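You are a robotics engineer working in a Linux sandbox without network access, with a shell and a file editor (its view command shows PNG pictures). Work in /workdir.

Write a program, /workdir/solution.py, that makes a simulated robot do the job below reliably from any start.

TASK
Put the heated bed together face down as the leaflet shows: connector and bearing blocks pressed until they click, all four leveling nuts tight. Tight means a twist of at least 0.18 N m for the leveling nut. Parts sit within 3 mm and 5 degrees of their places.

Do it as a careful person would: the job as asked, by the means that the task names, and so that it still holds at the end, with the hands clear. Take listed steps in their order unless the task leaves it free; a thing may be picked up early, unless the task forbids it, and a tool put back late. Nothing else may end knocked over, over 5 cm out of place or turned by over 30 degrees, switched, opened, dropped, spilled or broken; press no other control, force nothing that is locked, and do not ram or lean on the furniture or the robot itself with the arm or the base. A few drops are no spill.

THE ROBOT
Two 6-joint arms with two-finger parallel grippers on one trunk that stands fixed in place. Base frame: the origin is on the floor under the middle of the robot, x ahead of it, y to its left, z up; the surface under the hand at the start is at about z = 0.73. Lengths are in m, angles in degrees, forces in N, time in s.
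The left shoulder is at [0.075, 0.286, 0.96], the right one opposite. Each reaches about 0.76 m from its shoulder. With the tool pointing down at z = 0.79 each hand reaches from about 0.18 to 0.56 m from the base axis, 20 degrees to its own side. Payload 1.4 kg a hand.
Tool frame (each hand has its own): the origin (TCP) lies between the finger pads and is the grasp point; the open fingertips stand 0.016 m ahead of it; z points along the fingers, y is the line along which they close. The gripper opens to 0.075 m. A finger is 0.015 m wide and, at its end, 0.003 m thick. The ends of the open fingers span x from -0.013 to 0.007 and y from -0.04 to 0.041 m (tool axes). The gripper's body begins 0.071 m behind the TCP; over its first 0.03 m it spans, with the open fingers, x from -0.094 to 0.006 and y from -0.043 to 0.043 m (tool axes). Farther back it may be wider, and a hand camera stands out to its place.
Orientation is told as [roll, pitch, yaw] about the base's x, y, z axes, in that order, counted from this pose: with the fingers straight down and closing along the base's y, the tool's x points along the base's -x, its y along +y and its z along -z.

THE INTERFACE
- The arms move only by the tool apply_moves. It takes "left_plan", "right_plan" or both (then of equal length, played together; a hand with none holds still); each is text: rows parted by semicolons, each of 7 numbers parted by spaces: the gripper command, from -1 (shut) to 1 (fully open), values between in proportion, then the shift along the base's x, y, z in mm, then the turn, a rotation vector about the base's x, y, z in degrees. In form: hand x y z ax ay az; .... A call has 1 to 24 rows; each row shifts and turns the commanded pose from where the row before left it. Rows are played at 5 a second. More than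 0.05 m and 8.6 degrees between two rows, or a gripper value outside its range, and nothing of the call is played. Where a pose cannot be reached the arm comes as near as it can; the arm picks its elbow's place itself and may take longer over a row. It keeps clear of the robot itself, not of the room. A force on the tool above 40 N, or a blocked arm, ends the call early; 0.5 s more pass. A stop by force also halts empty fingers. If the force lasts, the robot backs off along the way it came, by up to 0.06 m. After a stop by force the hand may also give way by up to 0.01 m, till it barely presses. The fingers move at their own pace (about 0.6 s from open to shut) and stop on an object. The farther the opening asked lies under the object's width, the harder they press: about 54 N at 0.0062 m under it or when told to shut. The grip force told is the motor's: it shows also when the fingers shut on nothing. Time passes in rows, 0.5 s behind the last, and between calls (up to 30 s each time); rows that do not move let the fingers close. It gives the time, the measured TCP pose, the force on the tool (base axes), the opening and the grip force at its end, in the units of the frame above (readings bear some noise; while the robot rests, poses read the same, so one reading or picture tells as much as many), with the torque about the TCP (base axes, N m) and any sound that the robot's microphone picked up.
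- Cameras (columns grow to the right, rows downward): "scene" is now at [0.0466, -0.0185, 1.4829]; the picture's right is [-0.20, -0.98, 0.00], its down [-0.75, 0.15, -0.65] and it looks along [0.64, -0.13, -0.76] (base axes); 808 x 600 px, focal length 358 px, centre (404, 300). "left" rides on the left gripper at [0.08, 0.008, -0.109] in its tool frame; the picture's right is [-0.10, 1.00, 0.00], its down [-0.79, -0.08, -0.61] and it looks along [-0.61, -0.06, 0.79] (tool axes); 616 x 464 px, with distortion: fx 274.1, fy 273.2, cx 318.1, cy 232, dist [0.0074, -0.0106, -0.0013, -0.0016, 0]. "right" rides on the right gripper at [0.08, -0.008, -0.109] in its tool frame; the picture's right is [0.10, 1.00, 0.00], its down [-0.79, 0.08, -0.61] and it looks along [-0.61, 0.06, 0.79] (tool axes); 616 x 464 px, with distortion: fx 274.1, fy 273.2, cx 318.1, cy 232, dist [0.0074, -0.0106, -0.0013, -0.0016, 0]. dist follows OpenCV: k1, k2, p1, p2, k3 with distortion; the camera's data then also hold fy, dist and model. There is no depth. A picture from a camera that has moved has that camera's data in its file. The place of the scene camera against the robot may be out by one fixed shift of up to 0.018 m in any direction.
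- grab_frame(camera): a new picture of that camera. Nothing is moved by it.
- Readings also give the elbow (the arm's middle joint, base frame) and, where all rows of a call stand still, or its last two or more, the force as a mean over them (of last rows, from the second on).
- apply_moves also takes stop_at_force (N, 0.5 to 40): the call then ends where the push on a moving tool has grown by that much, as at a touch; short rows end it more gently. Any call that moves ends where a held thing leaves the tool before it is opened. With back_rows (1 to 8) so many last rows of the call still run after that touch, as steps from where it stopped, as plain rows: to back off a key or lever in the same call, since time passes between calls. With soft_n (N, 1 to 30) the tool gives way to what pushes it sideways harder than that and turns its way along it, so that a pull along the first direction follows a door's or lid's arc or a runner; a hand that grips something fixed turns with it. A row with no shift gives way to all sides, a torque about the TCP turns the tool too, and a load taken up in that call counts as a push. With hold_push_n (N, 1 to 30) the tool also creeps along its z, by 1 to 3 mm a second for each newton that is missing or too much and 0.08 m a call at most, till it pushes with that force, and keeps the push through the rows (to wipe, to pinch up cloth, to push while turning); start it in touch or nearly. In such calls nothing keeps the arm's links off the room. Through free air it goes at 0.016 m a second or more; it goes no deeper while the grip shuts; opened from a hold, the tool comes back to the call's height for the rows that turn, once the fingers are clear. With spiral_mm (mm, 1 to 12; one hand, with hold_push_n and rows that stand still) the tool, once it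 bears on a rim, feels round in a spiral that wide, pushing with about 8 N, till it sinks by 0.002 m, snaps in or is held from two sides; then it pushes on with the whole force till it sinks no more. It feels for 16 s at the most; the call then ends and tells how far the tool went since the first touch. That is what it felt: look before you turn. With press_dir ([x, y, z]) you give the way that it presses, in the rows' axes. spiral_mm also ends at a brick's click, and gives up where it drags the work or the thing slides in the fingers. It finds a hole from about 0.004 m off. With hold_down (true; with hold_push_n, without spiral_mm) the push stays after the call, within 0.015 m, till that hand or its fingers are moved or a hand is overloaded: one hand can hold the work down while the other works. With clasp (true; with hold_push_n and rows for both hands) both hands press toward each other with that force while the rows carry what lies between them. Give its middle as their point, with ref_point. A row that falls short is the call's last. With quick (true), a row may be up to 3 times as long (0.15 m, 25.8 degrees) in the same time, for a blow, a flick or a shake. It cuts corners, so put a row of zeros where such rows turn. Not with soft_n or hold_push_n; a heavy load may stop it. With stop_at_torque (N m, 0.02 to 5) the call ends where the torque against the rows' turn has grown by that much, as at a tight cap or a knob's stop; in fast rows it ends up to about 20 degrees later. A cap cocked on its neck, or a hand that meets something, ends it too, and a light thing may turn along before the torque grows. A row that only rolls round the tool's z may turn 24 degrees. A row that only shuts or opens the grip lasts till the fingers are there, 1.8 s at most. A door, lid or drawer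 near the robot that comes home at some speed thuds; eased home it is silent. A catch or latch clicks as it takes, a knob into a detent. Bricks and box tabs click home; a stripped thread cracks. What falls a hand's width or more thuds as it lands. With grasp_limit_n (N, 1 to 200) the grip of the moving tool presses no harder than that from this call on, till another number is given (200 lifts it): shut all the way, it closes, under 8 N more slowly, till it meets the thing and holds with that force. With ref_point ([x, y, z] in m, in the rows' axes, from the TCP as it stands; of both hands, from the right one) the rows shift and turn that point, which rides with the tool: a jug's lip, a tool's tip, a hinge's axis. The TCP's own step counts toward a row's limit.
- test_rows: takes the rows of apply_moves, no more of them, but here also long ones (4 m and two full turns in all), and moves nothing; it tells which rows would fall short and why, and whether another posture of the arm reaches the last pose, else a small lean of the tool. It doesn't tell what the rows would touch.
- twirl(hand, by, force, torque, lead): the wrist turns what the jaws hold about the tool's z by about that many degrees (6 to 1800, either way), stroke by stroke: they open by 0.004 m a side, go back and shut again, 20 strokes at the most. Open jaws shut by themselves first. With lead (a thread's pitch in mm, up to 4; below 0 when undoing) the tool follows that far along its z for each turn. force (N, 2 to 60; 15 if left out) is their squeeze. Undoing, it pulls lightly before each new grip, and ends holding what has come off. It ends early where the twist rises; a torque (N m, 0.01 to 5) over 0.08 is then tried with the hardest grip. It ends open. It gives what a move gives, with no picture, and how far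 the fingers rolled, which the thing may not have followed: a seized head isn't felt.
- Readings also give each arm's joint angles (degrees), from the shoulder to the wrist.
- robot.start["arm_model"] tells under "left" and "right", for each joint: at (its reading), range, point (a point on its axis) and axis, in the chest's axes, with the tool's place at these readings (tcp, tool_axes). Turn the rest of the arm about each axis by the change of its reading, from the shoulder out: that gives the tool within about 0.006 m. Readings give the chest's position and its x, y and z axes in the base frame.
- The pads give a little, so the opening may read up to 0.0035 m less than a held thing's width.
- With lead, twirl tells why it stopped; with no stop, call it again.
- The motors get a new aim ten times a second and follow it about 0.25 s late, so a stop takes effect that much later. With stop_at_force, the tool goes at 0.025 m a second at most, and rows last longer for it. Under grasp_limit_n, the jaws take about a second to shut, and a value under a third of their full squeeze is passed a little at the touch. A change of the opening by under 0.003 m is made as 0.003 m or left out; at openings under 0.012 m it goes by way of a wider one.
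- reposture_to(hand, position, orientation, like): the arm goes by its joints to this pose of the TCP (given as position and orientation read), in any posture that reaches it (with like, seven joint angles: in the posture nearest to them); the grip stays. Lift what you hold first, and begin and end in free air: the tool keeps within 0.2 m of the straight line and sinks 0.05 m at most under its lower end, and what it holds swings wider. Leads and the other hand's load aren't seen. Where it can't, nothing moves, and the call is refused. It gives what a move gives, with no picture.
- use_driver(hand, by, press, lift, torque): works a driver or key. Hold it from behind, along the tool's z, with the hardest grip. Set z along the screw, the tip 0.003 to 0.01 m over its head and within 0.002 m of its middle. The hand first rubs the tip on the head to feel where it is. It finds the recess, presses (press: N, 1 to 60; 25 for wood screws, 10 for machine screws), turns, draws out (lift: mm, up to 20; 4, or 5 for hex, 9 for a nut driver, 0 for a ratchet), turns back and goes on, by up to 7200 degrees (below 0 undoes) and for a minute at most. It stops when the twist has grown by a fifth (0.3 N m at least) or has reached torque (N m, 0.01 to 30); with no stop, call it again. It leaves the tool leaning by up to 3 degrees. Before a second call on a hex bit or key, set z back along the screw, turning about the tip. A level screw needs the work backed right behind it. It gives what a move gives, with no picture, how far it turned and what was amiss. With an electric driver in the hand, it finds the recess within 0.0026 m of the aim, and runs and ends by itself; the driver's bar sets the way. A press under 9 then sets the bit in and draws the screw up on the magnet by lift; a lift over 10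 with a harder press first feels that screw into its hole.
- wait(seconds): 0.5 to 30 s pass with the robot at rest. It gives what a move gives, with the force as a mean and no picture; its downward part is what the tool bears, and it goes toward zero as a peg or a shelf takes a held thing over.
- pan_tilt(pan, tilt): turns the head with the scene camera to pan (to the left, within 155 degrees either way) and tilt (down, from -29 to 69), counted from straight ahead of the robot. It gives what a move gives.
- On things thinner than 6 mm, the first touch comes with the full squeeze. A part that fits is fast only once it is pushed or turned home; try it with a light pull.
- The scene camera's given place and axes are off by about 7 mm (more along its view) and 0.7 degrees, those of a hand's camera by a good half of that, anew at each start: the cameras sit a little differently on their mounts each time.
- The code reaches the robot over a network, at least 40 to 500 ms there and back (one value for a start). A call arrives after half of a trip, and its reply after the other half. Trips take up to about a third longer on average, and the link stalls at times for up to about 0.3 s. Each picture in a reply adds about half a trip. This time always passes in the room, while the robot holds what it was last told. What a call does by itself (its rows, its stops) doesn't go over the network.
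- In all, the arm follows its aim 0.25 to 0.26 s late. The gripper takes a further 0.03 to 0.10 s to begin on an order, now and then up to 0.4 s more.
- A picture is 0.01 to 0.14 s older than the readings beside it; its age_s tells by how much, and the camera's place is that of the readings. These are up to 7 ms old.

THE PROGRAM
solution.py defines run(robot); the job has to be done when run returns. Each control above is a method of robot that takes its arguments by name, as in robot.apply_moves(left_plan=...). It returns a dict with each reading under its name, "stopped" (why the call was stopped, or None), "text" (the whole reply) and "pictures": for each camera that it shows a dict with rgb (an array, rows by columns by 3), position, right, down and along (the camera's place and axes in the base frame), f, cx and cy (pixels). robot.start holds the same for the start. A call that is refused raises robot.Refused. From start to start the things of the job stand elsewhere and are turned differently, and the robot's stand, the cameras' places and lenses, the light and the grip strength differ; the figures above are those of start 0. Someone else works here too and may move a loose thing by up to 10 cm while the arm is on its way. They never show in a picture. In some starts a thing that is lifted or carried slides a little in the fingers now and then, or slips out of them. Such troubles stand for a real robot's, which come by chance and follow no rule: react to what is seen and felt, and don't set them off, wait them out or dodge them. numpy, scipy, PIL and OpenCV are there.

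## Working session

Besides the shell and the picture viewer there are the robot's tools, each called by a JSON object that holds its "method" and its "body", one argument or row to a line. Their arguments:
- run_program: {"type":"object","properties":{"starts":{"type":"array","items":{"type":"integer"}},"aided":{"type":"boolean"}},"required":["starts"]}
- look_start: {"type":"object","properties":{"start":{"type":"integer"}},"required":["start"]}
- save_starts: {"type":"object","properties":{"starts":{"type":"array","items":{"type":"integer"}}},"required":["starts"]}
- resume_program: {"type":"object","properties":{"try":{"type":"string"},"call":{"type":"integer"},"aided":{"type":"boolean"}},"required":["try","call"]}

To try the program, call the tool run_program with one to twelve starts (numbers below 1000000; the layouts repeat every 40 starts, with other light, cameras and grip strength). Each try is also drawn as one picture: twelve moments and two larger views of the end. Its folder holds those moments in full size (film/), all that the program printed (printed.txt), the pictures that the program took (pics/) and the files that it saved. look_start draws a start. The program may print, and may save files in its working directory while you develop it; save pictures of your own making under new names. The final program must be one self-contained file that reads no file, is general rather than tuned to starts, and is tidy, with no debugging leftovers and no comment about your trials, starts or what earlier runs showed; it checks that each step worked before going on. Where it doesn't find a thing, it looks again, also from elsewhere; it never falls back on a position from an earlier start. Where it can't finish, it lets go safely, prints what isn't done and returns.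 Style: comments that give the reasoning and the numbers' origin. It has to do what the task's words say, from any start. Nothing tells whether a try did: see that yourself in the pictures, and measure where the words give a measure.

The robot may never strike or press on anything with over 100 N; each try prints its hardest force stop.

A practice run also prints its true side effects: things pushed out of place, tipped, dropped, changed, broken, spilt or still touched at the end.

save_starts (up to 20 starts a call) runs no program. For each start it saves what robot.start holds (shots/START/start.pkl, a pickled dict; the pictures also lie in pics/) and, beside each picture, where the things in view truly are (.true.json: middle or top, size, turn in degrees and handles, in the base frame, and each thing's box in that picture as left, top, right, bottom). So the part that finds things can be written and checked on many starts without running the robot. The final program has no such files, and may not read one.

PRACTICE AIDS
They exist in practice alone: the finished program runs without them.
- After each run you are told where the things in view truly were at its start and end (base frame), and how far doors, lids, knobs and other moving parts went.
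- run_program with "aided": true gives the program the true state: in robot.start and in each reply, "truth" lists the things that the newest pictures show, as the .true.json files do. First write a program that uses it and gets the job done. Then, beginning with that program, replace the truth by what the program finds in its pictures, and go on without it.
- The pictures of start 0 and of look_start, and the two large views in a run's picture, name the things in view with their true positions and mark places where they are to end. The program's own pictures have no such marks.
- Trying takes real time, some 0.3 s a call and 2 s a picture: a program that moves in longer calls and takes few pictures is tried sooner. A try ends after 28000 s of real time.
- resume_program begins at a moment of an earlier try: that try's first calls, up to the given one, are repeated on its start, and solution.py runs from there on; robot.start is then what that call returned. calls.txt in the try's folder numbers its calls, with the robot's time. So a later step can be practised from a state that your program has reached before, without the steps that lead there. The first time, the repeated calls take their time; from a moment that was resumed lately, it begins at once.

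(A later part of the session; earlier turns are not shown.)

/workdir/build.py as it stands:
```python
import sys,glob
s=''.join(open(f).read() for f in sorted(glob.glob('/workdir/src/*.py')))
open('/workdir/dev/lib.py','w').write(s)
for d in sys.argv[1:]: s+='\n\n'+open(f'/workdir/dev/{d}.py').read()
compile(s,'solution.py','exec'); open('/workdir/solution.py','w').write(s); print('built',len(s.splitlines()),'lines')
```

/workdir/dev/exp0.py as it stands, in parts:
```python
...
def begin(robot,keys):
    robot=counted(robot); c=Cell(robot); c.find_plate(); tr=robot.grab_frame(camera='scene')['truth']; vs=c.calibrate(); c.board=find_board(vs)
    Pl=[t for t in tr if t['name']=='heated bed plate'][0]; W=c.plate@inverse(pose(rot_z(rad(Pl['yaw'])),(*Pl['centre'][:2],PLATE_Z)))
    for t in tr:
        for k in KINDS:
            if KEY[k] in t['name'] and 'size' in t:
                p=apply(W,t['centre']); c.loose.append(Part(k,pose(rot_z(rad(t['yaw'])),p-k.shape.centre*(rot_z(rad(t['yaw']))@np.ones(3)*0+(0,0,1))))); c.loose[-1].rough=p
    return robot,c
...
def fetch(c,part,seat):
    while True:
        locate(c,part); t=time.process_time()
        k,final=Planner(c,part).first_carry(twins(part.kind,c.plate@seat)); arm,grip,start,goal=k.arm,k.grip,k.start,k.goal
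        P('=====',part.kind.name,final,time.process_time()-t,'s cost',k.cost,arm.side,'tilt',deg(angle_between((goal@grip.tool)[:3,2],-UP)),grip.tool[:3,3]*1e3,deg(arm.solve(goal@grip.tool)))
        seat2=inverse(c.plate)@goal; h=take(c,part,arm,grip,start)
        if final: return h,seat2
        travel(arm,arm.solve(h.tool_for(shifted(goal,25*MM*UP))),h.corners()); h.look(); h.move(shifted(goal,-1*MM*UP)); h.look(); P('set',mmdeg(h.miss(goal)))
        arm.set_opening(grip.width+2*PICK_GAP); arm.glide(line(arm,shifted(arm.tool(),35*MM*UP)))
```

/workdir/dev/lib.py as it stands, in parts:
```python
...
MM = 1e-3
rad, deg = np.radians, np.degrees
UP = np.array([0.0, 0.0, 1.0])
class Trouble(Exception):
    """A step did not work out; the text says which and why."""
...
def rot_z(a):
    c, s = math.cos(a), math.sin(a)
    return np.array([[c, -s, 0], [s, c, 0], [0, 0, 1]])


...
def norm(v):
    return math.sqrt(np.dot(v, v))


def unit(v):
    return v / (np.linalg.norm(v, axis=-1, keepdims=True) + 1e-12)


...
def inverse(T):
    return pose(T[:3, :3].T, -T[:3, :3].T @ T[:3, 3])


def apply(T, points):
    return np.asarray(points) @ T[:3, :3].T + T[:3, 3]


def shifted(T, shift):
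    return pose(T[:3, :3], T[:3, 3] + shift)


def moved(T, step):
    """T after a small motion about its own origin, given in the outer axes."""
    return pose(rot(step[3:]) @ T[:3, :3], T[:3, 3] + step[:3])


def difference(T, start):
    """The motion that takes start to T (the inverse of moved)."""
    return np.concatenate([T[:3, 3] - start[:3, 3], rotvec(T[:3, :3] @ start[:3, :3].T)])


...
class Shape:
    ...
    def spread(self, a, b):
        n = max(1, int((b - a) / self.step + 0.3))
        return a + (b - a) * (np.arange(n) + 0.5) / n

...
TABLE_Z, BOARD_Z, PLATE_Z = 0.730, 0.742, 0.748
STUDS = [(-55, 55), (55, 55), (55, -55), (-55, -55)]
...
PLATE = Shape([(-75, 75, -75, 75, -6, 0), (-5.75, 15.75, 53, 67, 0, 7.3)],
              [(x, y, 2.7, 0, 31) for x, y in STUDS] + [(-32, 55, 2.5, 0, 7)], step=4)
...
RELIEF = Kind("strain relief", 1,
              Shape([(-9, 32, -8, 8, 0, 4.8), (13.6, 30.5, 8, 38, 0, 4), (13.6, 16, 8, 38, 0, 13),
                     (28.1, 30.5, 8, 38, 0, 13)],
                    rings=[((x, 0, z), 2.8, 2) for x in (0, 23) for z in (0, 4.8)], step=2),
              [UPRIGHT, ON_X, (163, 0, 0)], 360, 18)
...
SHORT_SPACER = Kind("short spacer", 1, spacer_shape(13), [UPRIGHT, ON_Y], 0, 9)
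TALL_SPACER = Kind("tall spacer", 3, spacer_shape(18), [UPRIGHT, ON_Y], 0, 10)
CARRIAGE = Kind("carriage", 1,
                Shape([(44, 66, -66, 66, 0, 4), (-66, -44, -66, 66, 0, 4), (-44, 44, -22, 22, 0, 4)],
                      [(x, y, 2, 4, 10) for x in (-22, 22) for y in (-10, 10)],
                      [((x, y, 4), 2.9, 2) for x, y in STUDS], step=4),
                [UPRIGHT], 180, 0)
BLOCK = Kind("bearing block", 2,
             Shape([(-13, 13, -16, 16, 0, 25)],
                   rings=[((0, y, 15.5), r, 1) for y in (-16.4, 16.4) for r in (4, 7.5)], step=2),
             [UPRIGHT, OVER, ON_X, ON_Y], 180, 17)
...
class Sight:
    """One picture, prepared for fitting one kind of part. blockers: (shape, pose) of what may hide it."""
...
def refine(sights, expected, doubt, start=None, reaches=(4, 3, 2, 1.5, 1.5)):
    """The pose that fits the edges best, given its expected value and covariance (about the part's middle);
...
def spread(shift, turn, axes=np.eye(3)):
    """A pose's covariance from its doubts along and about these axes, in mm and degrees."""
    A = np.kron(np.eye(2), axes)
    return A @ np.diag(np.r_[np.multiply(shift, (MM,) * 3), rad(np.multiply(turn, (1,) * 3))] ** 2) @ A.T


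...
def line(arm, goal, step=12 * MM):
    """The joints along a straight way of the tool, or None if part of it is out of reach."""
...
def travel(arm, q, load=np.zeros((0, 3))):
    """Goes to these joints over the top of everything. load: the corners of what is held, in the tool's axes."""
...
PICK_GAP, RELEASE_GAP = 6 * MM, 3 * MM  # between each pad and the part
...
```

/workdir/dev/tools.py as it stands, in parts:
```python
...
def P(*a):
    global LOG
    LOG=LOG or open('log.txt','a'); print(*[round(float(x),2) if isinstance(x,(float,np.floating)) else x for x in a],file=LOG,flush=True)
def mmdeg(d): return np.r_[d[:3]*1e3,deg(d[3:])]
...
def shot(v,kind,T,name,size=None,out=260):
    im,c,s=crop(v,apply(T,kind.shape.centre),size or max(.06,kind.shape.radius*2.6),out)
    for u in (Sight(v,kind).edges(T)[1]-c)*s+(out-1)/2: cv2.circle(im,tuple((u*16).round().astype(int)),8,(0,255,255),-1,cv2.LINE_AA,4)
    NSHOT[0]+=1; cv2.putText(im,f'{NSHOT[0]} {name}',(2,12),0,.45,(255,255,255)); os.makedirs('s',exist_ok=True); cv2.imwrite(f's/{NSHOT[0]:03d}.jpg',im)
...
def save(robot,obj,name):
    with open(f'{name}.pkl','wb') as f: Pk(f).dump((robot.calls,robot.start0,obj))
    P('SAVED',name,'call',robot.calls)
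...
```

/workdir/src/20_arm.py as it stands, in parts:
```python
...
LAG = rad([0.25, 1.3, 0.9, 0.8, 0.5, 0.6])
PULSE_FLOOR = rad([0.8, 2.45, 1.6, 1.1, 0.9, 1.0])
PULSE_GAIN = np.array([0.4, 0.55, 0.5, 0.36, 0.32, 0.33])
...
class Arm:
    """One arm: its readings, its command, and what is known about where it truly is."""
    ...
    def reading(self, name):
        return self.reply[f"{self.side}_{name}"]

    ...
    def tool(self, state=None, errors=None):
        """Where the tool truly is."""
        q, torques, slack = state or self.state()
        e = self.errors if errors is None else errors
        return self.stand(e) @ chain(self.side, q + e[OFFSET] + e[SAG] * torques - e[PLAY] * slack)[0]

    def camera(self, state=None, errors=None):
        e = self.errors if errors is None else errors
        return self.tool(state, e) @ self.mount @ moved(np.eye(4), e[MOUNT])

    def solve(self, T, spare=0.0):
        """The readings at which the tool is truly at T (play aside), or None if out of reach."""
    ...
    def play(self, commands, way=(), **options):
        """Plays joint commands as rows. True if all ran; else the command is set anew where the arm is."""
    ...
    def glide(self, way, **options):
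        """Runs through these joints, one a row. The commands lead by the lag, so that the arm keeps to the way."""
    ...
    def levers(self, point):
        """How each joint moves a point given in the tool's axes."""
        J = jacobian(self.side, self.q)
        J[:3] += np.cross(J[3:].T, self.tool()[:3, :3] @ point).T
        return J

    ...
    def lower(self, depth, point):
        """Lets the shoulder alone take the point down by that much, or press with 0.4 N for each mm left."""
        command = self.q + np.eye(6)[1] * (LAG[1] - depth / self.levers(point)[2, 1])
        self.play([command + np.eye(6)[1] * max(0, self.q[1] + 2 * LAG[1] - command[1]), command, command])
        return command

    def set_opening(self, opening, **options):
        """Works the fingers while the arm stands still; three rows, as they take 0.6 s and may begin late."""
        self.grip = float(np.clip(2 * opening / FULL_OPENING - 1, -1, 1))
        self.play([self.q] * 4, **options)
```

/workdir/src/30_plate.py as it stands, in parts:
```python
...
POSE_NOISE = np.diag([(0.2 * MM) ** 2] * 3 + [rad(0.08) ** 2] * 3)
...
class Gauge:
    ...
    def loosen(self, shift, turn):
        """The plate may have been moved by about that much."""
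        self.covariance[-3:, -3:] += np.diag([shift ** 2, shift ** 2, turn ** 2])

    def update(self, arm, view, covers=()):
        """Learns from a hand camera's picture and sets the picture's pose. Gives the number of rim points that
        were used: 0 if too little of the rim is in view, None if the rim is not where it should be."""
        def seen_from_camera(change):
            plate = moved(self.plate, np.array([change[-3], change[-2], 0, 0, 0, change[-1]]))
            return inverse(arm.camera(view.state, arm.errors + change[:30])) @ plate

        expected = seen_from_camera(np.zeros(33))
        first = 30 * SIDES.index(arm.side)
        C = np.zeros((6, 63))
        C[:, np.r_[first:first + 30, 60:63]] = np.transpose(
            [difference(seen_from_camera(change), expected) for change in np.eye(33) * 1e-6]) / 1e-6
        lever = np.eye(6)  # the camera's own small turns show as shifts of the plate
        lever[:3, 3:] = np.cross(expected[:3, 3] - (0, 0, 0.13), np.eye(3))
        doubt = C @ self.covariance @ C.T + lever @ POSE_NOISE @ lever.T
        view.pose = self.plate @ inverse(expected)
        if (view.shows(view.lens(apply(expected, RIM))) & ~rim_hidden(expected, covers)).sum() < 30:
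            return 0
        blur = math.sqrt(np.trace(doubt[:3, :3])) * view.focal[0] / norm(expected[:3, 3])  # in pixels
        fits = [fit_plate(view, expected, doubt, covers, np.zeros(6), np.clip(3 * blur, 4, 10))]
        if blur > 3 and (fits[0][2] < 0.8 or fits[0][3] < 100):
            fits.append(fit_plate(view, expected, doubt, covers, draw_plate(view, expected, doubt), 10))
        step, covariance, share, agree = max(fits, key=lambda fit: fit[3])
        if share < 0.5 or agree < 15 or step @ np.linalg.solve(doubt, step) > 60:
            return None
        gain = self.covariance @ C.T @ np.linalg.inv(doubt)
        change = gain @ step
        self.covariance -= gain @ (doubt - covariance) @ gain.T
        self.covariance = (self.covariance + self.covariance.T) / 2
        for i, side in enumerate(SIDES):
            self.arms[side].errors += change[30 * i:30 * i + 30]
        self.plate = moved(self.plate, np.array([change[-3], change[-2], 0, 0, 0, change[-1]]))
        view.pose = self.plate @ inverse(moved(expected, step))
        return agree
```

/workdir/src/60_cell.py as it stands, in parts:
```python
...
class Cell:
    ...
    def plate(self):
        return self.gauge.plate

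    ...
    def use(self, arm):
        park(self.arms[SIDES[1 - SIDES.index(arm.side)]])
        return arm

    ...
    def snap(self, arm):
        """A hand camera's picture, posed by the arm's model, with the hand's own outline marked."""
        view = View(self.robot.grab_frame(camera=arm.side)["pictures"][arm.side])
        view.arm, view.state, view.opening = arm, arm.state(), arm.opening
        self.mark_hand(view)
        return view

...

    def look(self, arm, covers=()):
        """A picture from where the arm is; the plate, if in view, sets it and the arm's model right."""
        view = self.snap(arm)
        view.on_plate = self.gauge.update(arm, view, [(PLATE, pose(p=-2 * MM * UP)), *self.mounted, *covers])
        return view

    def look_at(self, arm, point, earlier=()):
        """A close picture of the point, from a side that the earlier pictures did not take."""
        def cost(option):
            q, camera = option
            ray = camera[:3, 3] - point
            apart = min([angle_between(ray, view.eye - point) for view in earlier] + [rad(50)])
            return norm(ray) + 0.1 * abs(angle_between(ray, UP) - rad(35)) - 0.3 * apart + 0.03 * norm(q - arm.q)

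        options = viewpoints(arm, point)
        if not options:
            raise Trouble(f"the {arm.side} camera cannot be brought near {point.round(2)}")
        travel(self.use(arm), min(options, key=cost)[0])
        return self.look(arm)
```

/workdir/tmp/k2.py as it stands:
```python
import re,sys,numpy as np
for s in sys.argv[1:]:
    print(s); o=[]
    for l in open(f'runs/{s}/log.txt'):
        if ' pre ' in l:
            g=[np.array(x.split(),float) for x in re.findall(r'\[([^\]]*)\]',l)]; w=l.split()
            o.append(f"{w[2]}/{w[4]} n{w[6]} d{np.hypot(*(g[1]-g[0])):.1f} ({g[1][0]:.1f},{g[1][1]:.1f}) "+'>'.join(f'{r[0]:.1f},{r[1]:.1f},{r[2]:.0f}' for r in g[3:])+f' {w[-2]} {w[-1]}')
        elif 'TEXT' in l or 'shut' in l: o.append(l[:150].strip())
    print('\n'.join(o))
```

```bash
cd /workdir && sed -i "s/x.split(),float/x.replace(',',' ').split(),float/" tmp/k2.py; python3 tmp/k2.py 017_start39 017_start28 017_start8
```

```text
017_start39
shut 13.9 18.3 0.66 [-0.44 -0.42  0.36  1.02  0.95 -0.94]
11/1.0 n8 d1.0 (-1.0,-1.7) -1.9,-2.4,28>-2.0,-2.4,28>-1.2,-2.2,28 0.59 101
7/2.5 n8 d0.4 (-0.6,1.2) -2.0,0.4,28>-1.0,-0.0,28>-0.6,-0.1,29 0.62 100
11/2.5 n8 d0.6 (0.4,1.2) 0.1,0.9,28>1.9,0.3,23 0.64 98
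7/2.5 n8 d0.4 (1.0,-1.6) -0.5,-2.2,28>0.1,-2.8,28>1.4,-2.5,29 0.63 99
7/1.0 n8 d0.6 (0.6,-0.2) -0.9,-1.1,28>-0.7,-1.4,28>1.3,0.1,25 0.65 100
7/2.5 n8 d1.1 (-0.6,-1.0) -1.3,-1.5,29>-0.4,-1.8,29>0.5,-1.8,29 0.64 102
7/2.5 n8 d0.7 (0.9,-0.7) -0.4,-1.8,28>-0.4,-1.8,28>0.5,-2.1,28 0.63 100
11/1.0 n8 d0.5 (0.1,0.8) -1.1,-0.1,28>-0.3,0.5,28>1.2,0.4,21 0.65 100
11/2.5 n8 d0.8 (1.9,-1.9) 0.6,-2.7,28>1.2,-2.6,28>1.1,-2.9,28 0.65 100
7/1.0 n8 d0.9 (-0.2,0.4) -1.1,-0.1,28>-0.7,-0.1,28>-0.6,-0.0,28 0.67 100
7/1.0 n8 d1.1 (0.7,-1.6) -0.4,-2.1,28>0.1,-2.3,28>0.7,-2.0,28 0.61 101
11/2.5 n8 d1.0 (0.2,0.8) 0.3,0.8,27>1.0,0.6,19 0.67 99
7/2.5 n8 d0.3 (1.3,0.3) 0.3,-0.2,27>1.5,-0.1,23 0.61 100
11/2.5 n8 d0.9 (0.1,1.7) -0.9,0.9,28>-0.8,1.4,28>1.3,0.9,21 0.63 101
11/2.5 n8 d0.3 (0.2,0.4) -1.1,-0.6,28>-0.8,-0.5,28>1.8,0.4,26 0.64 100
7/1.0 n8 d0.7 (0.8,0.5) 0.1,-0.3,28>1.5,0.3,24 0.62 99
11/1.0 n8 d1.2 (2.1,0.3) 1.0,-0.0,26>1.4,-0.0,19 0.66 98
11/2.5 n8 d0.1 (0.3,-0.6) -1.3,-1.6,28>-1.0,-1.3,28>-0.6,-1.7,28 0.63 101
11/1.0 n8 d0.5 (-1.6,-1.2) -3.1,-2.1,28>-2.8,-2.0,28>-2.6,-1.8,28 0.62 100
7/1.0 n8 d0.7 (0.1,1.3) -0.7,1.0,28>0.2,1.4,28>1.5,0.7,24 0.61 99
11/1.0 n8 d0.1 (-0.8,2.4) -2.1,1.3,27>-1.8,1.4,27>-1.4,1.4,27 0.58 96
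7/2.5 n8 d0.8 (1.7,0.3) 1.0,-0.2,27>2.5,0.1,24 0.6 100
7/2.5 n8 d0.6 (-0.9,1.1) -2.2,0.2,28>-1.6,-0.1,28>1.4,-0.5,24 0.55 98
11/2.5 n8 d1.1 (0.2,-1.9) -1.0,-3.0,28>-0.9,-2.8,28>-0.2,-2.9,28 0.57 99
7/2.5 n8 d0.2 (0.4,-0.9) -0.7,-1.7,28>-0.2,-1.7,28>3.2,-0.3,26 0.59 99
11/1.0 n8 d0.8 (-1.8,-0.9) -1.7,-1.0,29>-2.2,-1.3,29>-2.2,-1.2,28 0.56 98
017_start28
shut 13.9 19.2 0.54 [-0.53  0.1  -0.17 -0.12  0.98 -0.03]
11/2.5 n8 d0.2 (1.7,-1.0) -0.6,-0.3,22 0.65 135
11/1.0 n8 d0.7 (0.6,0.0) -0.1,0.8,20 0.73 136
7/2.5 n8 d0.9 (2.5,-1.5) 1.8,-0.7,28>0.5,-0.5,23 0.75 134
11/2.5 n8 d0.3 (0.9,-0.8) -0.1,0.4,19 0.71 136
7/2.5 n8 d0.6 (1.1,-0.5) 0.2,0.4,22 0.73 137
11/2.5 n8 d0.4 (-0.4,-0.1) -1.4,1.0,28>-0.1,-0.2,18 0.68 138
11/1.0 n8 d0.3 (-0.1,0.6) -0.9,1.6,28>-0.8,1.3,28>-0.2,-0.0,20 0.76 138
7/2.5 n8 d0.5 (-0.2,-0.1) -1.0,0.8,28>-0.2,-0.3,23 0.72 136
7/1.0 n8 d0.2 (1.2,1.5) 0.3,2.6,28>0.3,2.3,28>0.4,2.2,28 0.74 135
11/2.5 n8 d1.0 (0.0,0.2) 0.2,-0.0,19 0.78 138
11/1.0 n8 d0.1 (6.1,-3.2) 7.5,-4.8,26 0.8 None
017_start8
shut 14.0 17.6 0.55 [-0.38  0.16  0.17 -0.12  0.44  0.03]
7/1.0 n4 d1.5 (-2.2,0.8) -3.5,1.8,29>-2.9,1.4,29>-2.8,1.3,29 0.64 123
7/1.0 n5 d0.6 (2.0,-1.2) 0.1,0.1,24 0.63 129
7/1.0 n8 d1.1 (-1.3,-1.0) -2.5,-0.1,28>-2.5,-0.1,28>-2.6,-0.6,28 0.63 125
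11/1.0 n8 d0.3 (-0.4,0.3) -1.8,1.2,28>-1.9,0.9,28>-1.9,0.8,28 0.64 123
11/2.5 n8 d0.4 (0.0,0.2) -1.6,1.3,27>-1.7,1.0,28>-1.6,0.9,27 0.63 120
7/2.5 n8 d1.0 (-1.0,-0.9) -3.6,0.7,28>-3.7,0.3,28>-3.7,0.3,28 0.64 122
7/2.5 n8 d0.8 (-0.8,-2.2) -2.7,-1.2,27>-2.9,-1.4,27>-2.9,-1.4,27 0.61 123
11/1.0 n8 d0.4 (0.3,0.3) -1.5,1.4,27>-1.7,1.4,27>-1.6,1.4,27 0.66 118
7/1.0 n8 d0.3 (0.2,-0.1) -1.9,0.9,27>-2.1,0.6,27>-2.1,0.6,27 0.64 120
7/1.0 n8 d0.3 (-1.4,-0.0) -4.5,1.4,27>-4.5,1.4,27>-4.5,1.4,27 0.64 116
7/1.0 n8 d0.4 (-0.3,-0.7) -2.4,0.2,27>-2.4,0.2,27>-2.5,0.3,27 0.64 117
7/1.0 n8 d0.1 (-0.3,0.3) -2.6,1.6,27>-2.7,1.7,27>-2.7,1.6,27 0.71 117
11/2.5 n8 d0.2 (-1.8,-0.4) -4.0,0.7,26>-4.2,0.6,26>-4.0,0.7,26 0.71 114
7/2.5 n8 d0.4 (1.9,0.7) -2.3,2.8,26>-2.5,2.9,26>-2.4,2.5,26 0.65 114
7/1.0 n5 d0.6 (-0.2,-0.1) -4.4,2.3,27>-4.8,2.3,27>-4.6,2.2,27 0.66 114
11/1.0 n3 d1.0 (-2.2,-1.4) -5.5,0.7,26>-5.8,0.7,26>-5.8,0.7,26 0.71 117
7/1.0 n8 d0.4 (-1.3,0.1) -3.5,1.2,26>-3.5,1.2,26>-3.5,1.0,26 0.75 111
7/2.5 n6 d0.2 (-1.4,-0.6) -3.8,0.4,27>-4.1,0.3,27>-4.1,-0.1,27 0.69 115
7/1.0 n5 d0.6 (-0.7,1.1) -2.4,2.4,27>-2.8,2.2,27>-2.9,2.4,27 0.7 115
7/1.0 n3 d0.2 (-0.8,-0.9) -3.0,0.6,26>-3.1,0.6,26>-3.3,0.6,26 0.68 113
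11/1.0 n8 d0.2 (-0.4,0.2) -2.8,1.1,26>-2.8,1.2,26>-2.6,1.6,26 0.78 113
11/1.0 n8 d0.4 (-1.3,0.7) -4.1,2.5,26 0.78 113
11/1.0 n8 d0.6 (-0.5,-0.9) -3.2,0.5,25 0.83 112
11/2.5 n8 d0.6 (1.1,0.3) -1.3,1.9,25 0.77 111
11/1.0 n8 d0.3 (-0.9,-0.3) -3.9,1.2,25 0.78 111
7/1.0 n8 d0.6 (-0.5,0.9) -3.2,2.4,25 0.8 111
11/2.5 n8 d0.4 (-2.9,-0.2) -5.8,1.7,25 0.8 107
7/2.5 n8 d0.7 (-0.8,1.5) -3.9,3.4,25 0.78 109
11/1.0 n8 d1.3 (0.0,-0.2) -3.9,1.7,25 0.78 111
11/1.0 n8 d0.4 (-0.8,0.3) -3.9,1.8,24 0.8 101
7/1.0 n8 d0.8 (0.2,0.4) -2.3,1.6,26>-3.3,2.6,25 0.81 101
11/2.5 n8 d0.4 (-1.0,-2.3) -4.0,-0.8,25 0.81 101
7/1.0 n8 d0.2 (-2.1,-0.3) -4.8,1.0,27>-5.6,1.1,26 0.81 99
11/1.0 n8 d0.8 (0.7,1.2) -2.2,2.4,25 0.83 99
11/1.0 n8 d0.1 (0.1,0.1) -2.9,1.8,25 0.81 101
7/2.5 n8 d0.5 (-2.7,-0.5) -7.7,1.9,26 0.8 96
7/2.5 n8 d0.2 (-0.5,-0.2) -3.0,0.8,26 0.79 100
7/2.5 n8 d0.2 (-0.3,0.2) -3.1,1.5,26 0.81 100
7/2.5 n8 d0.1 (0.4,-1.6) -4.3,0.7,26 0.83 103
TEXT 720.5 ['stopped in row 3 (left hand): the force on the tool passed its limit at 40 N (the readings are from after the stop); the commanded pose i
11/1.0 n8 d0.4 (-1.2,-0.3) -4.2,1.6,25 0.8 105
```

```bash
cd /workdir
python3 - <<'E'
p='/workdir/src/20_arm.py'; s=open(p).read()
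s=s.replace('''    def set_opening''','''    def wobble(self, command, size):
        """The soft wrist joints strain round in a circle about the command, twice. A part that bears on the
        flank of a round tip slides downhill more easily than uphill, so this works it onto the peg."""
        turns = np.arange(12) * np.pi / 3
        sway = np.c_[np.zeros((12, 3)), np.cos(turns), np.sin(turns), np.sin(turns / 2)]
        self.play([*(command + sway * (LAG + size * np.array([0, 0, 0, 1, 0.7, 0.5]))), command])

    def push(self, forces, point, q):
        """From the joints q, bears straight down at the point with these forces, one a row: each joint is
        commanded ahead by what its spring needs for its share, and by its friction."""
        torques = -np.outer(forces, self.levers(point)[2])
        return self.play(q + torques / STIFFNESS + LAG * np.clip(torques / (LAG * STIFFNESS), -1, 1))

    def set_opening''')
s=s.replace("PULSE_FLOOR = rad(","STIFFNESS = np.array([80, 80, 80, 10, 10, 7])  # N m for each radian between command and joint\nPULSE_FLOOR = rad(")
open(p,'w').write(s)

p='/workdir/src/30_plate.py'; s=open(p).read()
s=s.replace('''    def update(self, arm, view, covers=()):''','''    def update(self, arm, view, covers=(), strained=False):''')
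s=s.replace('''lever @ POSE_NOISE @ lever.T''','''lever @ POSE_NOISE @ lever.T * (60 if strained else 1)''')
s=s.replace('''        gain = self.covariance @ C.T''','''        if strained:
            view.pose = self.plate @ inverse(moved(expected, step))
            return agree
        gain = self.covariance @ C.T''')
open(p,'w').write(s)

p='/workdir/src/60_cell.py'; s=open(p).read()
a=s.index("    def look(self, arm"); b=s.index("    def look_at(")
s=s[:a]+'''    def look(self, arm, held=(), strained=False):
        """A picture from where the arm is; the plate, if in view, sets it and the arm's model right.
        held: (shape, pose) of what is in the hand. strained: the arm bears on something, and so is bent."""
        view = self.snap(arm)
        covers = [(PLATE, pose(p=-2 * MM * UP)), *self.mounted, *((s, inverse(self.plate) @ T) for s, T in held)]
        view.on_plate = self.gauge.update(arm, view, covers, strained)
        for shape, place in self.mounted:
            if shape is CARRIAGE.shape:  # it hides much of the rim, but makes as good a gauge itself
                others = [(s, self.plate @ T) for s, T in covers[1:] if s is not shape]
                doubt = spread(2, 0.7) if strained else spread(0.7, 0.25)
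                T, score = refine([Sight(view, CARRIAGE, others)], self.plate @ place, doubt, None, (7, 5, 3, 2, 1.5))
                if score > 0.4:
                    view.pose, view.on_plate = self.plate @ place @ inverse(T) @ view.pose, 99
        return view

'''+s[b:]
open(p,'w').write(s)
E
cat > src/75_handling.py <<'E'


# ---------------------------------------------------------------------------
# Taking and putting.
# ---------------------------------------------------------------------------

class Hold:
    """A part in a hand. seen: its pose in the hand camera's axes, which no error of the arm's model touches."""

    def __init__(self, cell, part, arm, grip, view):
        self.cell, self.part, self.arm, self.grip, self.kind = cell, part, arm, grip, part.kind
        self.seen = inverse(view.pose) @ part.pose
        self.on_tool = inverse(arm.tool()) @ part.pose

    @property
    def pose(self):
        return self.arm.tool() @ self.on_tool

    @property
    def point(self):
        return self.on_tool[:3, 3]

    def look(self, shift=0.4, turn=1.0, reaches=(4, 3, 2, 1.5, 1.5), strained=False):
        """Measures the part in the fingers and the plate in one picture. Gives the part's pose."""
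        view = self.view = self.cell.look(self.arm, [(self.kind.shape, self.pose)], strained)
        doubt = spread(shift, turn, view.tool[:3, :3])
        T, self.score = refine([Sight(view, self.kind)], view.pose @ self.seen, doubt, None, reaches)
        self.seen, self.part.pose = inverse(view.pose) @ T, T
        if not strained:
            self.on_tool = inverse(self.arm.tool()) @ T
        shot(view, self.kind, T, f'{self.score:.2f} {view.on_plate}')
        return T

    def tool_for(self, T):
        return T @ inverse(self.on_tool)

    def corners(self):
        return apply(self.on_tool, self.kind.shape.corners)

    def move(self, T, step=6 * MM):
        way = line(self.arm, self.tool_for(T), step)
        if way is None:
            raise Trouble(f"the {self.kind.name} cannot be brought to its place")
        return self.arm.glide(way)

    def aim(self, T, within):
        return self.arm.aim(self.tool_for(T), self.point, within, (1.5 * MM, 6 * MM))

    def landing(self, T):
        """By how much the part will miss T when the shoulder lowers it."""
        J, gap = self.arm.levers(self.point), difference(T, self.pose)
        return J[:, 1] * gap[2] / J[2, 1] - gap

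    def let_go(self):
        self.arm.set_opening(self.grip.width + 2 * RELEASE_GAP)
        self.arm.glide(line(self.arm, shifted(self.arm.tool(), 30 * MM * UP), 8 * MM))


def take(cell, part, arm, grip, start):
    part.pose = start
    cell.use(arm).set_opening(grip.width + 2 * PICK_GAP, grasp_limit_n=10)
    travel(arm, arm.solve(shifted(start @ grip.tool, 30 * MM * UP)))
    for last in (False, True):
        view = cell.look(arm)
        T, score = refine([Sight(view, part.kind)], part.pose, spread((2.5, 2.5, 0.4), (0.5, 0.5, 3)), None, (6, 4, 3, 2, 1.5))
        P('take', part.kind.name, score, mmdeg(difference(T, part.pose)), view.on_plate); shot(view, part.kind, T, 'take')
        part.pose = T
        seen = inverse(view.pose) @ T
        if not last:
            arm.glide(line(arm, part.pose @ grip.tool, 8 * MM))
        arm.aim(part.pose @ grip.tool, np.zeros(3), (1.2 * MM, rad(2.5), rad(2.5)), (-1 * MM, 1.2 * MM), 5)
    arm.set_opening(0)
    arm.set_opening(0, grasp_limit_n=35)
    view.pose = arm.camera()
    hold = Hold(cell, part, arm, grip, view)
    was = hold.on_tool
    hold.look((0.8, 2.5, 0.5), (2, 1, 3), (8, 6, 4, 3, 2, 1.5))
    P(' shut', arm.opening * 1e3, arm.reading('grip_force'), hold.score, mmdeg(difference(hold.on_tool, was)))
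    hold.move(shifted(hold.pose, 25 * MM * UP))
    return hold


# Where to try next when a part has not gone on, in steps along and across the camera's line of sight.
# A single picture tells least along it.
SEARCH = [(0, 0), (1, 0), (-1, 0), (0.5, 0.8), (0.5, -0.8), (-0.5, 0.8), (-0.5, -0.8), (2, 0), (-2, 0), (0, 0)]


def start_on(hold, seat, entry, pitch, within, deep):
    """Gets the part, which hangs over its seat on the plate, started on its peg or in its socket. entry: the
    height over the seat where they meet. pitch: the step of the search. deep: how far in it has to be."""
    cell, arm = hold.cell, hold.arm
    for along, across in SEARCH:
        def target():
            sight = unit((hold.pose[:3, 3] - arm.camera()[:3, 3]) * (1, 1, 0))
            return shifted(cell.plate @ seat, pitch * (along * sight + across * np.cross(UP, sight)) + entry * UP)

        for _ in range(3):
            hold.look()
            miss = hold.landing(target())
            if norm(miss[:2]) < 1.3 * within[0] and norm(miss[3:5]) < 1.3 * within[1] and abs(miss[5]) < 1.3 * within[2]:
                break
            hold.aim(target(), within)
        P(' try', along, across, 'land', mmdeg(hold.landing(shifted(cell.plate @ seat, entry * UP))))
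        command = arm.lower(hold.pose[2, 3] - target()[2, 3] + 9 * MM, hold.point)
        for size in rad([1.2, 2.5]):
            if hold.pose[2, 3] > target()[2, 3] - deep - 3 * MM:
                arm.wobble(command, size)
        at = difference(hold.look((0.4, 0.4, 1), 1.5, strained=True), cell.plate @ seat)
        P('  read', mmdeg(difference(hold.pose, cell.plate @ seat))[:3], 'seen', mmdeg(at), arm.reading('force'), hold.view.on_plate)
        if at[2] < entry - deep and norm(at[:2]) < 4 * MM:
            return True
        hold.move(shifted(hold.pose, (target()[2, 3] + 5 * MM - hold.pose[2, 3]) * UP), 4 * MM)
        cell.gauge.loosen(0.4 * MM, rad(0.2))
    return False


def slide_down(hold, seat, height):
    hold.move(shifted(hold.pose, ((hold.cell.plate @ seat)[2, 3] + height - hold.pose[2, 3]) * UP), 4 * MM)
    hold.cell.gauge.loosen(0.5 * MM, rad(0.3))
    at = difference(hold.look((0.4, 0.4, 1), 1.5, strained=True), hold.cell.plate @ seat)
    P('  slid', mmdeg(at), hold.arm.reading('force'))
    return at[2]


def press_home(arm, point):
    """Presses down harder and harder until there is a click. True if there was one."""
    q, arm.heard = arm.q, ""
    for force in range(8, 37, 7):
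        if not arm.push([force - 3, force, force], point, q) or "click" in arm.heard:
            break
        P('  press', force, arm.reading('force'), deg(arm.q - q))
    P('  pressed', force, arm.reading('force'), deg(arm.q - q))
    if not arm.adrift:
        arm.push([0.6 * force, 0.3 * force, 0], point, q)
    return "click" in arm.heard
E
python3 - <<'E'
s=open('/workdir/dev/exp0.py').read()
s=s.replace("P('set',mmdeg(h.miss(goal)))","P('set',mmdeg(difference(goal,h.pose)))")
s+='''
def pulselog():
    pul=Arm.pulse; F=open('pulses.txt','w')
    def p2(s,step):
        q=s.q; f=s.floor[(step>0).astype(int),np.arange(6)]; r=pul(s,step); print(s.side,*deg(np.r_[step,s.q-q,f,q]).round(3),file=F,flush=True); return r
    Arm.pulse=p2
def truth_of(c,robot,arm):
    tr=robot.grab_frame(camera=arm.side)['truth']; Pl=[t for t in tr if t['name']=='heated bed plate'][0]; W=inverse(pose(rot_z(rad(Pl['yaw'])),(*Pl['centre'][:2],PLATE_Z)))
    return ' '.join(f"{t['name'][-6:]}{(apply(W,t['centre'])*1e3).round().astype(int).tolist()}{t['tilt']}" for t in tr if 'size' in t and 0<norm(np.array(t['centre'])-Pl['centre'])<.11 and 'board' not in t['name'])
'''
open('/workdir/dev/exp0.py','w').write(s)
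E
cat > dev/expF.py <<'E'
def mount(c,robot,kind,seat,entry,pitch,within,deep,press=False):
    part=min((p for p in c.loose if p.kind is kind),key=lambda p:norm(p.centre-apply(c.plate,seat[:3,3])))
    h,seat=fetch(c,part,seat); arm=h.arm
    travel(arm,arm.solve(h.tool_for(shifted(c.plate@seat,(entry+5)*MM*UP))),h.corners())
    ok=start_on(h,seat,entry*MM,pitch*MM,within,deep*MM)
    if ok and kind is RELIEF:
        slide_down(h,seat,10*MM); ok=start_on(h,seat,7*MM,0,(3*MM,rad(3),rad(1.2)),3*MM)
    if ok and press: P(' click',press_home(arm,h.point)); P(mmdeg(difference(h.look(1,2,strained=True),c.plate@seat)))
    elif ok: slide_down(h,seat,-1*MM)
    if not ok: raise Trouble('no '+kind.name)
    h.let_go(); c.loose.remove(part); c.mounted.append((kind.shape,seat)); c.gauge.loosen(1*MM,rad(.5)); c.look(arm)
    P(' done',arm.reply['time'],truth_of(c,robot,arm))
def run(robot):
    pulselog(); robot,c=begin(robot,None); save(robot,c,'cal'); tol=(.6*MM,rad(2),rad(30))
    try:
        mount(c,robot,RELIEF,at(-55,55,0),31,1.6,(.6*MM,rad(2),rad(1.5)),3)
        save(robot,c,'relief')
        mount(c,robot,SHORT_SPACER,at(-55,55,5),26,1.6,tol,3)
        for s in STUDS[1:]: mount(c,robot,TALL_SPACER,at(*s,0),31,1.6,tol,3)
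        save(robot,c,'spacers')
        mount(c,robot,CARRIAGE,at(0,0,18),13,1.2,(.6*MM,rad(1),rad(.5)),3)
        save(robot,c,'carriage')
        for x in (-22,22): mount(c,robot,BLOCK,at(x,0,22),6,1,(.5*MM,rad(1.5),rad(1.5)),1.5,True)
        save(robot,c,'blocks')
    except Trouble as e: print(e)
E
python3 build.py tools exp0 expF
```

```text
built 1714 lines
```

{"method": "run_program", "body": {
  "starts": [39,28,8],
  "aided": true
}}

```text
start 39: the program ran to its end; ended at 176 s after 110 calls; force stops 0; side effects: hotbed relief is still touched; picture: runs/018_start39/film.png
truly, at the start (base frame, m): heated bed plate middle [0.457, -0.009, 0.76], turned -89.0 degrees; strain relief middle [0.355, 0.16, 0.748], turned -6.0 degrees; tall bed spacer middle [0.403, 0.33, 0.751], turned 87.0 degrees; tall bed spacer middle [0.331, 0.04, 0.751], turned -177.0 degrees; short bed spacer middle [0.245, 0.18, 0.736], turned 87.0 degrees; tall bed spacer middle [0.412, 0.114, 0.751], turned -149.0 degrees; bed carriage middle [0.5, 0.207, 0.756], turned -89.0 degrees; heater connector middle [0.383, 0.242, 0.748], turned -154.0 degrees; linear bearing block middle [0.334, -0.076, 0.754], turned 92.0 degrees; linear bearing block middle [0.383, -0.302, 0.754], turned 15.0 degrees; leveling nut middle [0.402, -0.132, 0.748], turned 158.0 degrees; leveling nut middle [0.31, -0.32, 0.748], turned 162.0 degrees; leveling nut middle [0.288, -0.143, 0.746], turned -150.0 degrees; leveling nut middle [0.539, -0.308, 0.748], turned -41.0 degrees; green work board middle [0.442, -0.009, 0.74], turned -89.0 degrees
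truly, at the end (base frame, m): heated bed plate middle [0.459, -0.01, 0.76], turned -90.0 degrees; strain relief middle [0.53, 0.033, 0.756], turned -91.0 degrees; tall bed spacer middle [0.331, 0.04, 0.751], turned -177.0 degrees; short bed spacer middle [0.245, 0.18, 0.736], turned 87.0 degrees; tall bed spacer middle [0.412, 0.114, 0.751], turned -149.0 degrees; bed carriage middle [0.5, 0.207, 0.756], turned -89.0 degrees; linear bearing block middle [0.334, -0.076, 0.754], turned 92.0 degrees; linear bearing block middle [0.383, -0.302, 0.754], turned 15.0 degrees; leveling nut middle [0.402, -0.132, 0.748], turned 158.0 degrees; leveling nut middle [0.31, -0.319, 0.748], turned 162.0 degrees; leveling nut middle [0.288, -0.143, 0.746], turned -150.0 degrees; leveling nut middle [0.539, -0.308, 0.748], turned -41.0 degrees; green work board middle [0.442, -0.009, 0.74], turned -89.0 degrees; heated bed leaflet middle [0.735, -0.084, 0.863], turned -90.0 degrees
the strain relief cannot be brought to its place

start 28: the program ran to its end; ended at 182 s after 107 calls; force stops 0; side effects: none; picture: runs/018_start28/film.png
truly, at the start (base frame, m): heated bed plate middle [0.455, 0.0, 0.76], turned -90.0 degrees; strain relief middle [0.394, 0.14, 0.748], turned 113.0 degrees; tall bed spacer middle [0.296, 0.284, 0.751], turned 153.0 degrees; tall bed spacer middle [0.451, 0.105, 0.751], turned -2.0 degrees; short bed spacer middle [0.206, 0.263, 0.736], turned 88.0 degrees; tall bed spacer middle [0.354, 0.254, 0.751], turned 108.0 degrees; bed carriage middle [0.502, 0.215, 0.756], turned -90.0 degrees; heater connector middle [0.368, 0.22, 0.748], turned 38.0 degrees; linear bearing block middle [0.538, -0.137, 0.754], turned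 -133.0 degrees; linear bearing block middle [0.346, -0.319, 0.754], turned 57.0 degrees; leveling nut middle [0.305, -0.002, 0.748], turned 50.0 degrees; leveling nut middle [0.5, -0.219, 0.748], turned 46.0 degrees; leveling nut middle [0.372, -0.167, 0.748], turned -50.0 degrees; leveling nut middle [0.531, -0.316, 0.748], turned 143.0 degrees; orange cloth middle [0.428, 0.516, 0.748], its own corners [[0.534, 0.539, 0.731], [0.427, 0.546, 0.731], [0.362, 0.446, 0.744], [0.47, 0.571, 0.732]], 25% lying open; green work board middle [0.44, 0.0, 0.74], turned -90.0 degrees
truly, at the end (base frame, m): heated bed plate middle [0.455, 0.0, 0.76], turned -90.0 degrees; strain relief middle [0.525, 0.043, 0.755], turned -92.0 degrees; tall bed spacer middle [0.296, 0.284, 0.751], turned 153.0 degrees; tall bed spacer middle [0.451, 0.105, 0.751], turned -2.0 degrees; short bed spacer middle [0.206, 0.263, 0.736], turned 88.0 degrees; tall bed spacer middle [0.354, 0.254, 0.751], turned 108.0 degrees; bed carriage middle [0.502, 0.215, 0.756], turned -90.0 degrees; heater connector middle [0.368, 0.22, 0.748], turned 38.0 degrees; linear bearing block middle [0.538, -0.137, 0.754], turned -133.0 degrees; linear bearing block middle [0.346, -0.319, 0.754], turned 57.0 degrees; leveling nut middle [0.305, -0.002, 0.748], turned 50.0 degrees; leveling nut middle [0.5, -0.219, 0.748], turned 46.0 degrees; leveling nut middle [0.372, -0.167, 0.748], turned -50.0 degrees; leveling nut middle [0.531, -0.316, 0.748], turned 143.0 degrees; green work board middle [0.44, 0.0, 0.74], turned -90.0 degrees; heated bed leaflet middle [0.727, -0.036, 0.863], turned -93.0 degrees
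the left camera cannot be brought near [0.21 0.26 0.74]

start 8: the program ran to its end; ended at 610 s after 429 calls; force stops 0; side effects: none; picture: runs/018_start8/film.png
truly, at the start (base frame, m): heated bed plate middle [0.455, 0.05, 0.76], turned -90.0 degrees; strain relief middle [0.362, 0.24, 0.748], turned -4.0 degrees; tall bed spacer middle [0.256, 0.102, 0.739], turned -66.0 degrees; tall bed spacer middle [0.292, 0.153, 0.751], turned 81.0 degrees; short bed spacer middle [0.402, 0.436, 0.736], turned 50.0 degrees; tall bed spacer middle [0.33, 0.187, 0.751], turned -173.0 degrees; bed carriage middle [0.502, 0.265, 0.756], turned -90.0 degrees; heater connector middle [0.403, 0.301, 0.748], turned 112.0 degrees; linear bearing block middle [0.554, -0.057, 0.754], turned 113.0 degrees; linear bearing block middle [0.348, -0.206, 0.754], turned -113.0 degrees; leveling nut middle [0.504, -0.116, 0.748], turned 14.0 degrees; leveling nut middle [0.493, -0.264, 0.748], turned -154.0 degrees; leveling nut middle [0.291, -0.122, 0.748], turned -163.0 degrees; leveling nut middle [0.583, -0.259, 0.748], turned 112.0 degrees; green work board middle [0.44, 0.05, 0.74], turned -90.0 degrees; orange cloth middle [0.428, 0.566, 0.748], its own corners [[0.534, 0.589, 0.731], [0.427, 0.596, 0.731], [0.362, 0.496, 0.744], [0.47, 0.621, 0.732]], 25% lying open
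truly, at the end (base frame, m): heated bed plate middle [0.457, 0.049, 0.76], turned -91.0 degrees; strain relief middle [0.528, 0.091, 0.755], turned -92.0 degrees; tall bed spacer middle [0.398, -0.043, 0.75], turned 158.0 degrees; tall bed spacer middle [0.36, 0.1, 0.75], turned -107.0 degrees; short bed spacer middle [0.514, 0.103, 0.76], turned 10.0 degrees; tall bed spacer middle [0.511, -0.007, 0.758], turned -162.0 degrees; bed carriage middle [0.457, 0.05, 0.765], turned -91.0 degrees; heater connector middle [0.403, 0.301, 0.748], turned 112.0 degrees; linear bearing block middle [0.446, 0.056, 0.778], turned 99.0 degrees; linear bearing block middle [0.448, 0.018, 0.779], turned -89.0 degrees; leveling nut middle [0.504, -0.116, 0.748], turned 14.0 degrees; leveling nut middle [0.291, -0.122, 0.748], turned -163.0 degrees; green work board middle [0.44, 0.05, 0.74], turned -90.0 degrees; orange cloth middle [0.428, 0.566, 0.748], its own corners [[0.534, 0.589, 0.731], [0.427, 0.596, 0.731], [0.362, 0.496, 0.744], [0.47, 0.621, 0.732]], 25% lying open; heated bed leaflet middle [0.747, 0.05, 0.863], turned -93.0 degrees; red parts tray middle [0.48, 0.79, 0.873], turned -90.0 degrees
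```

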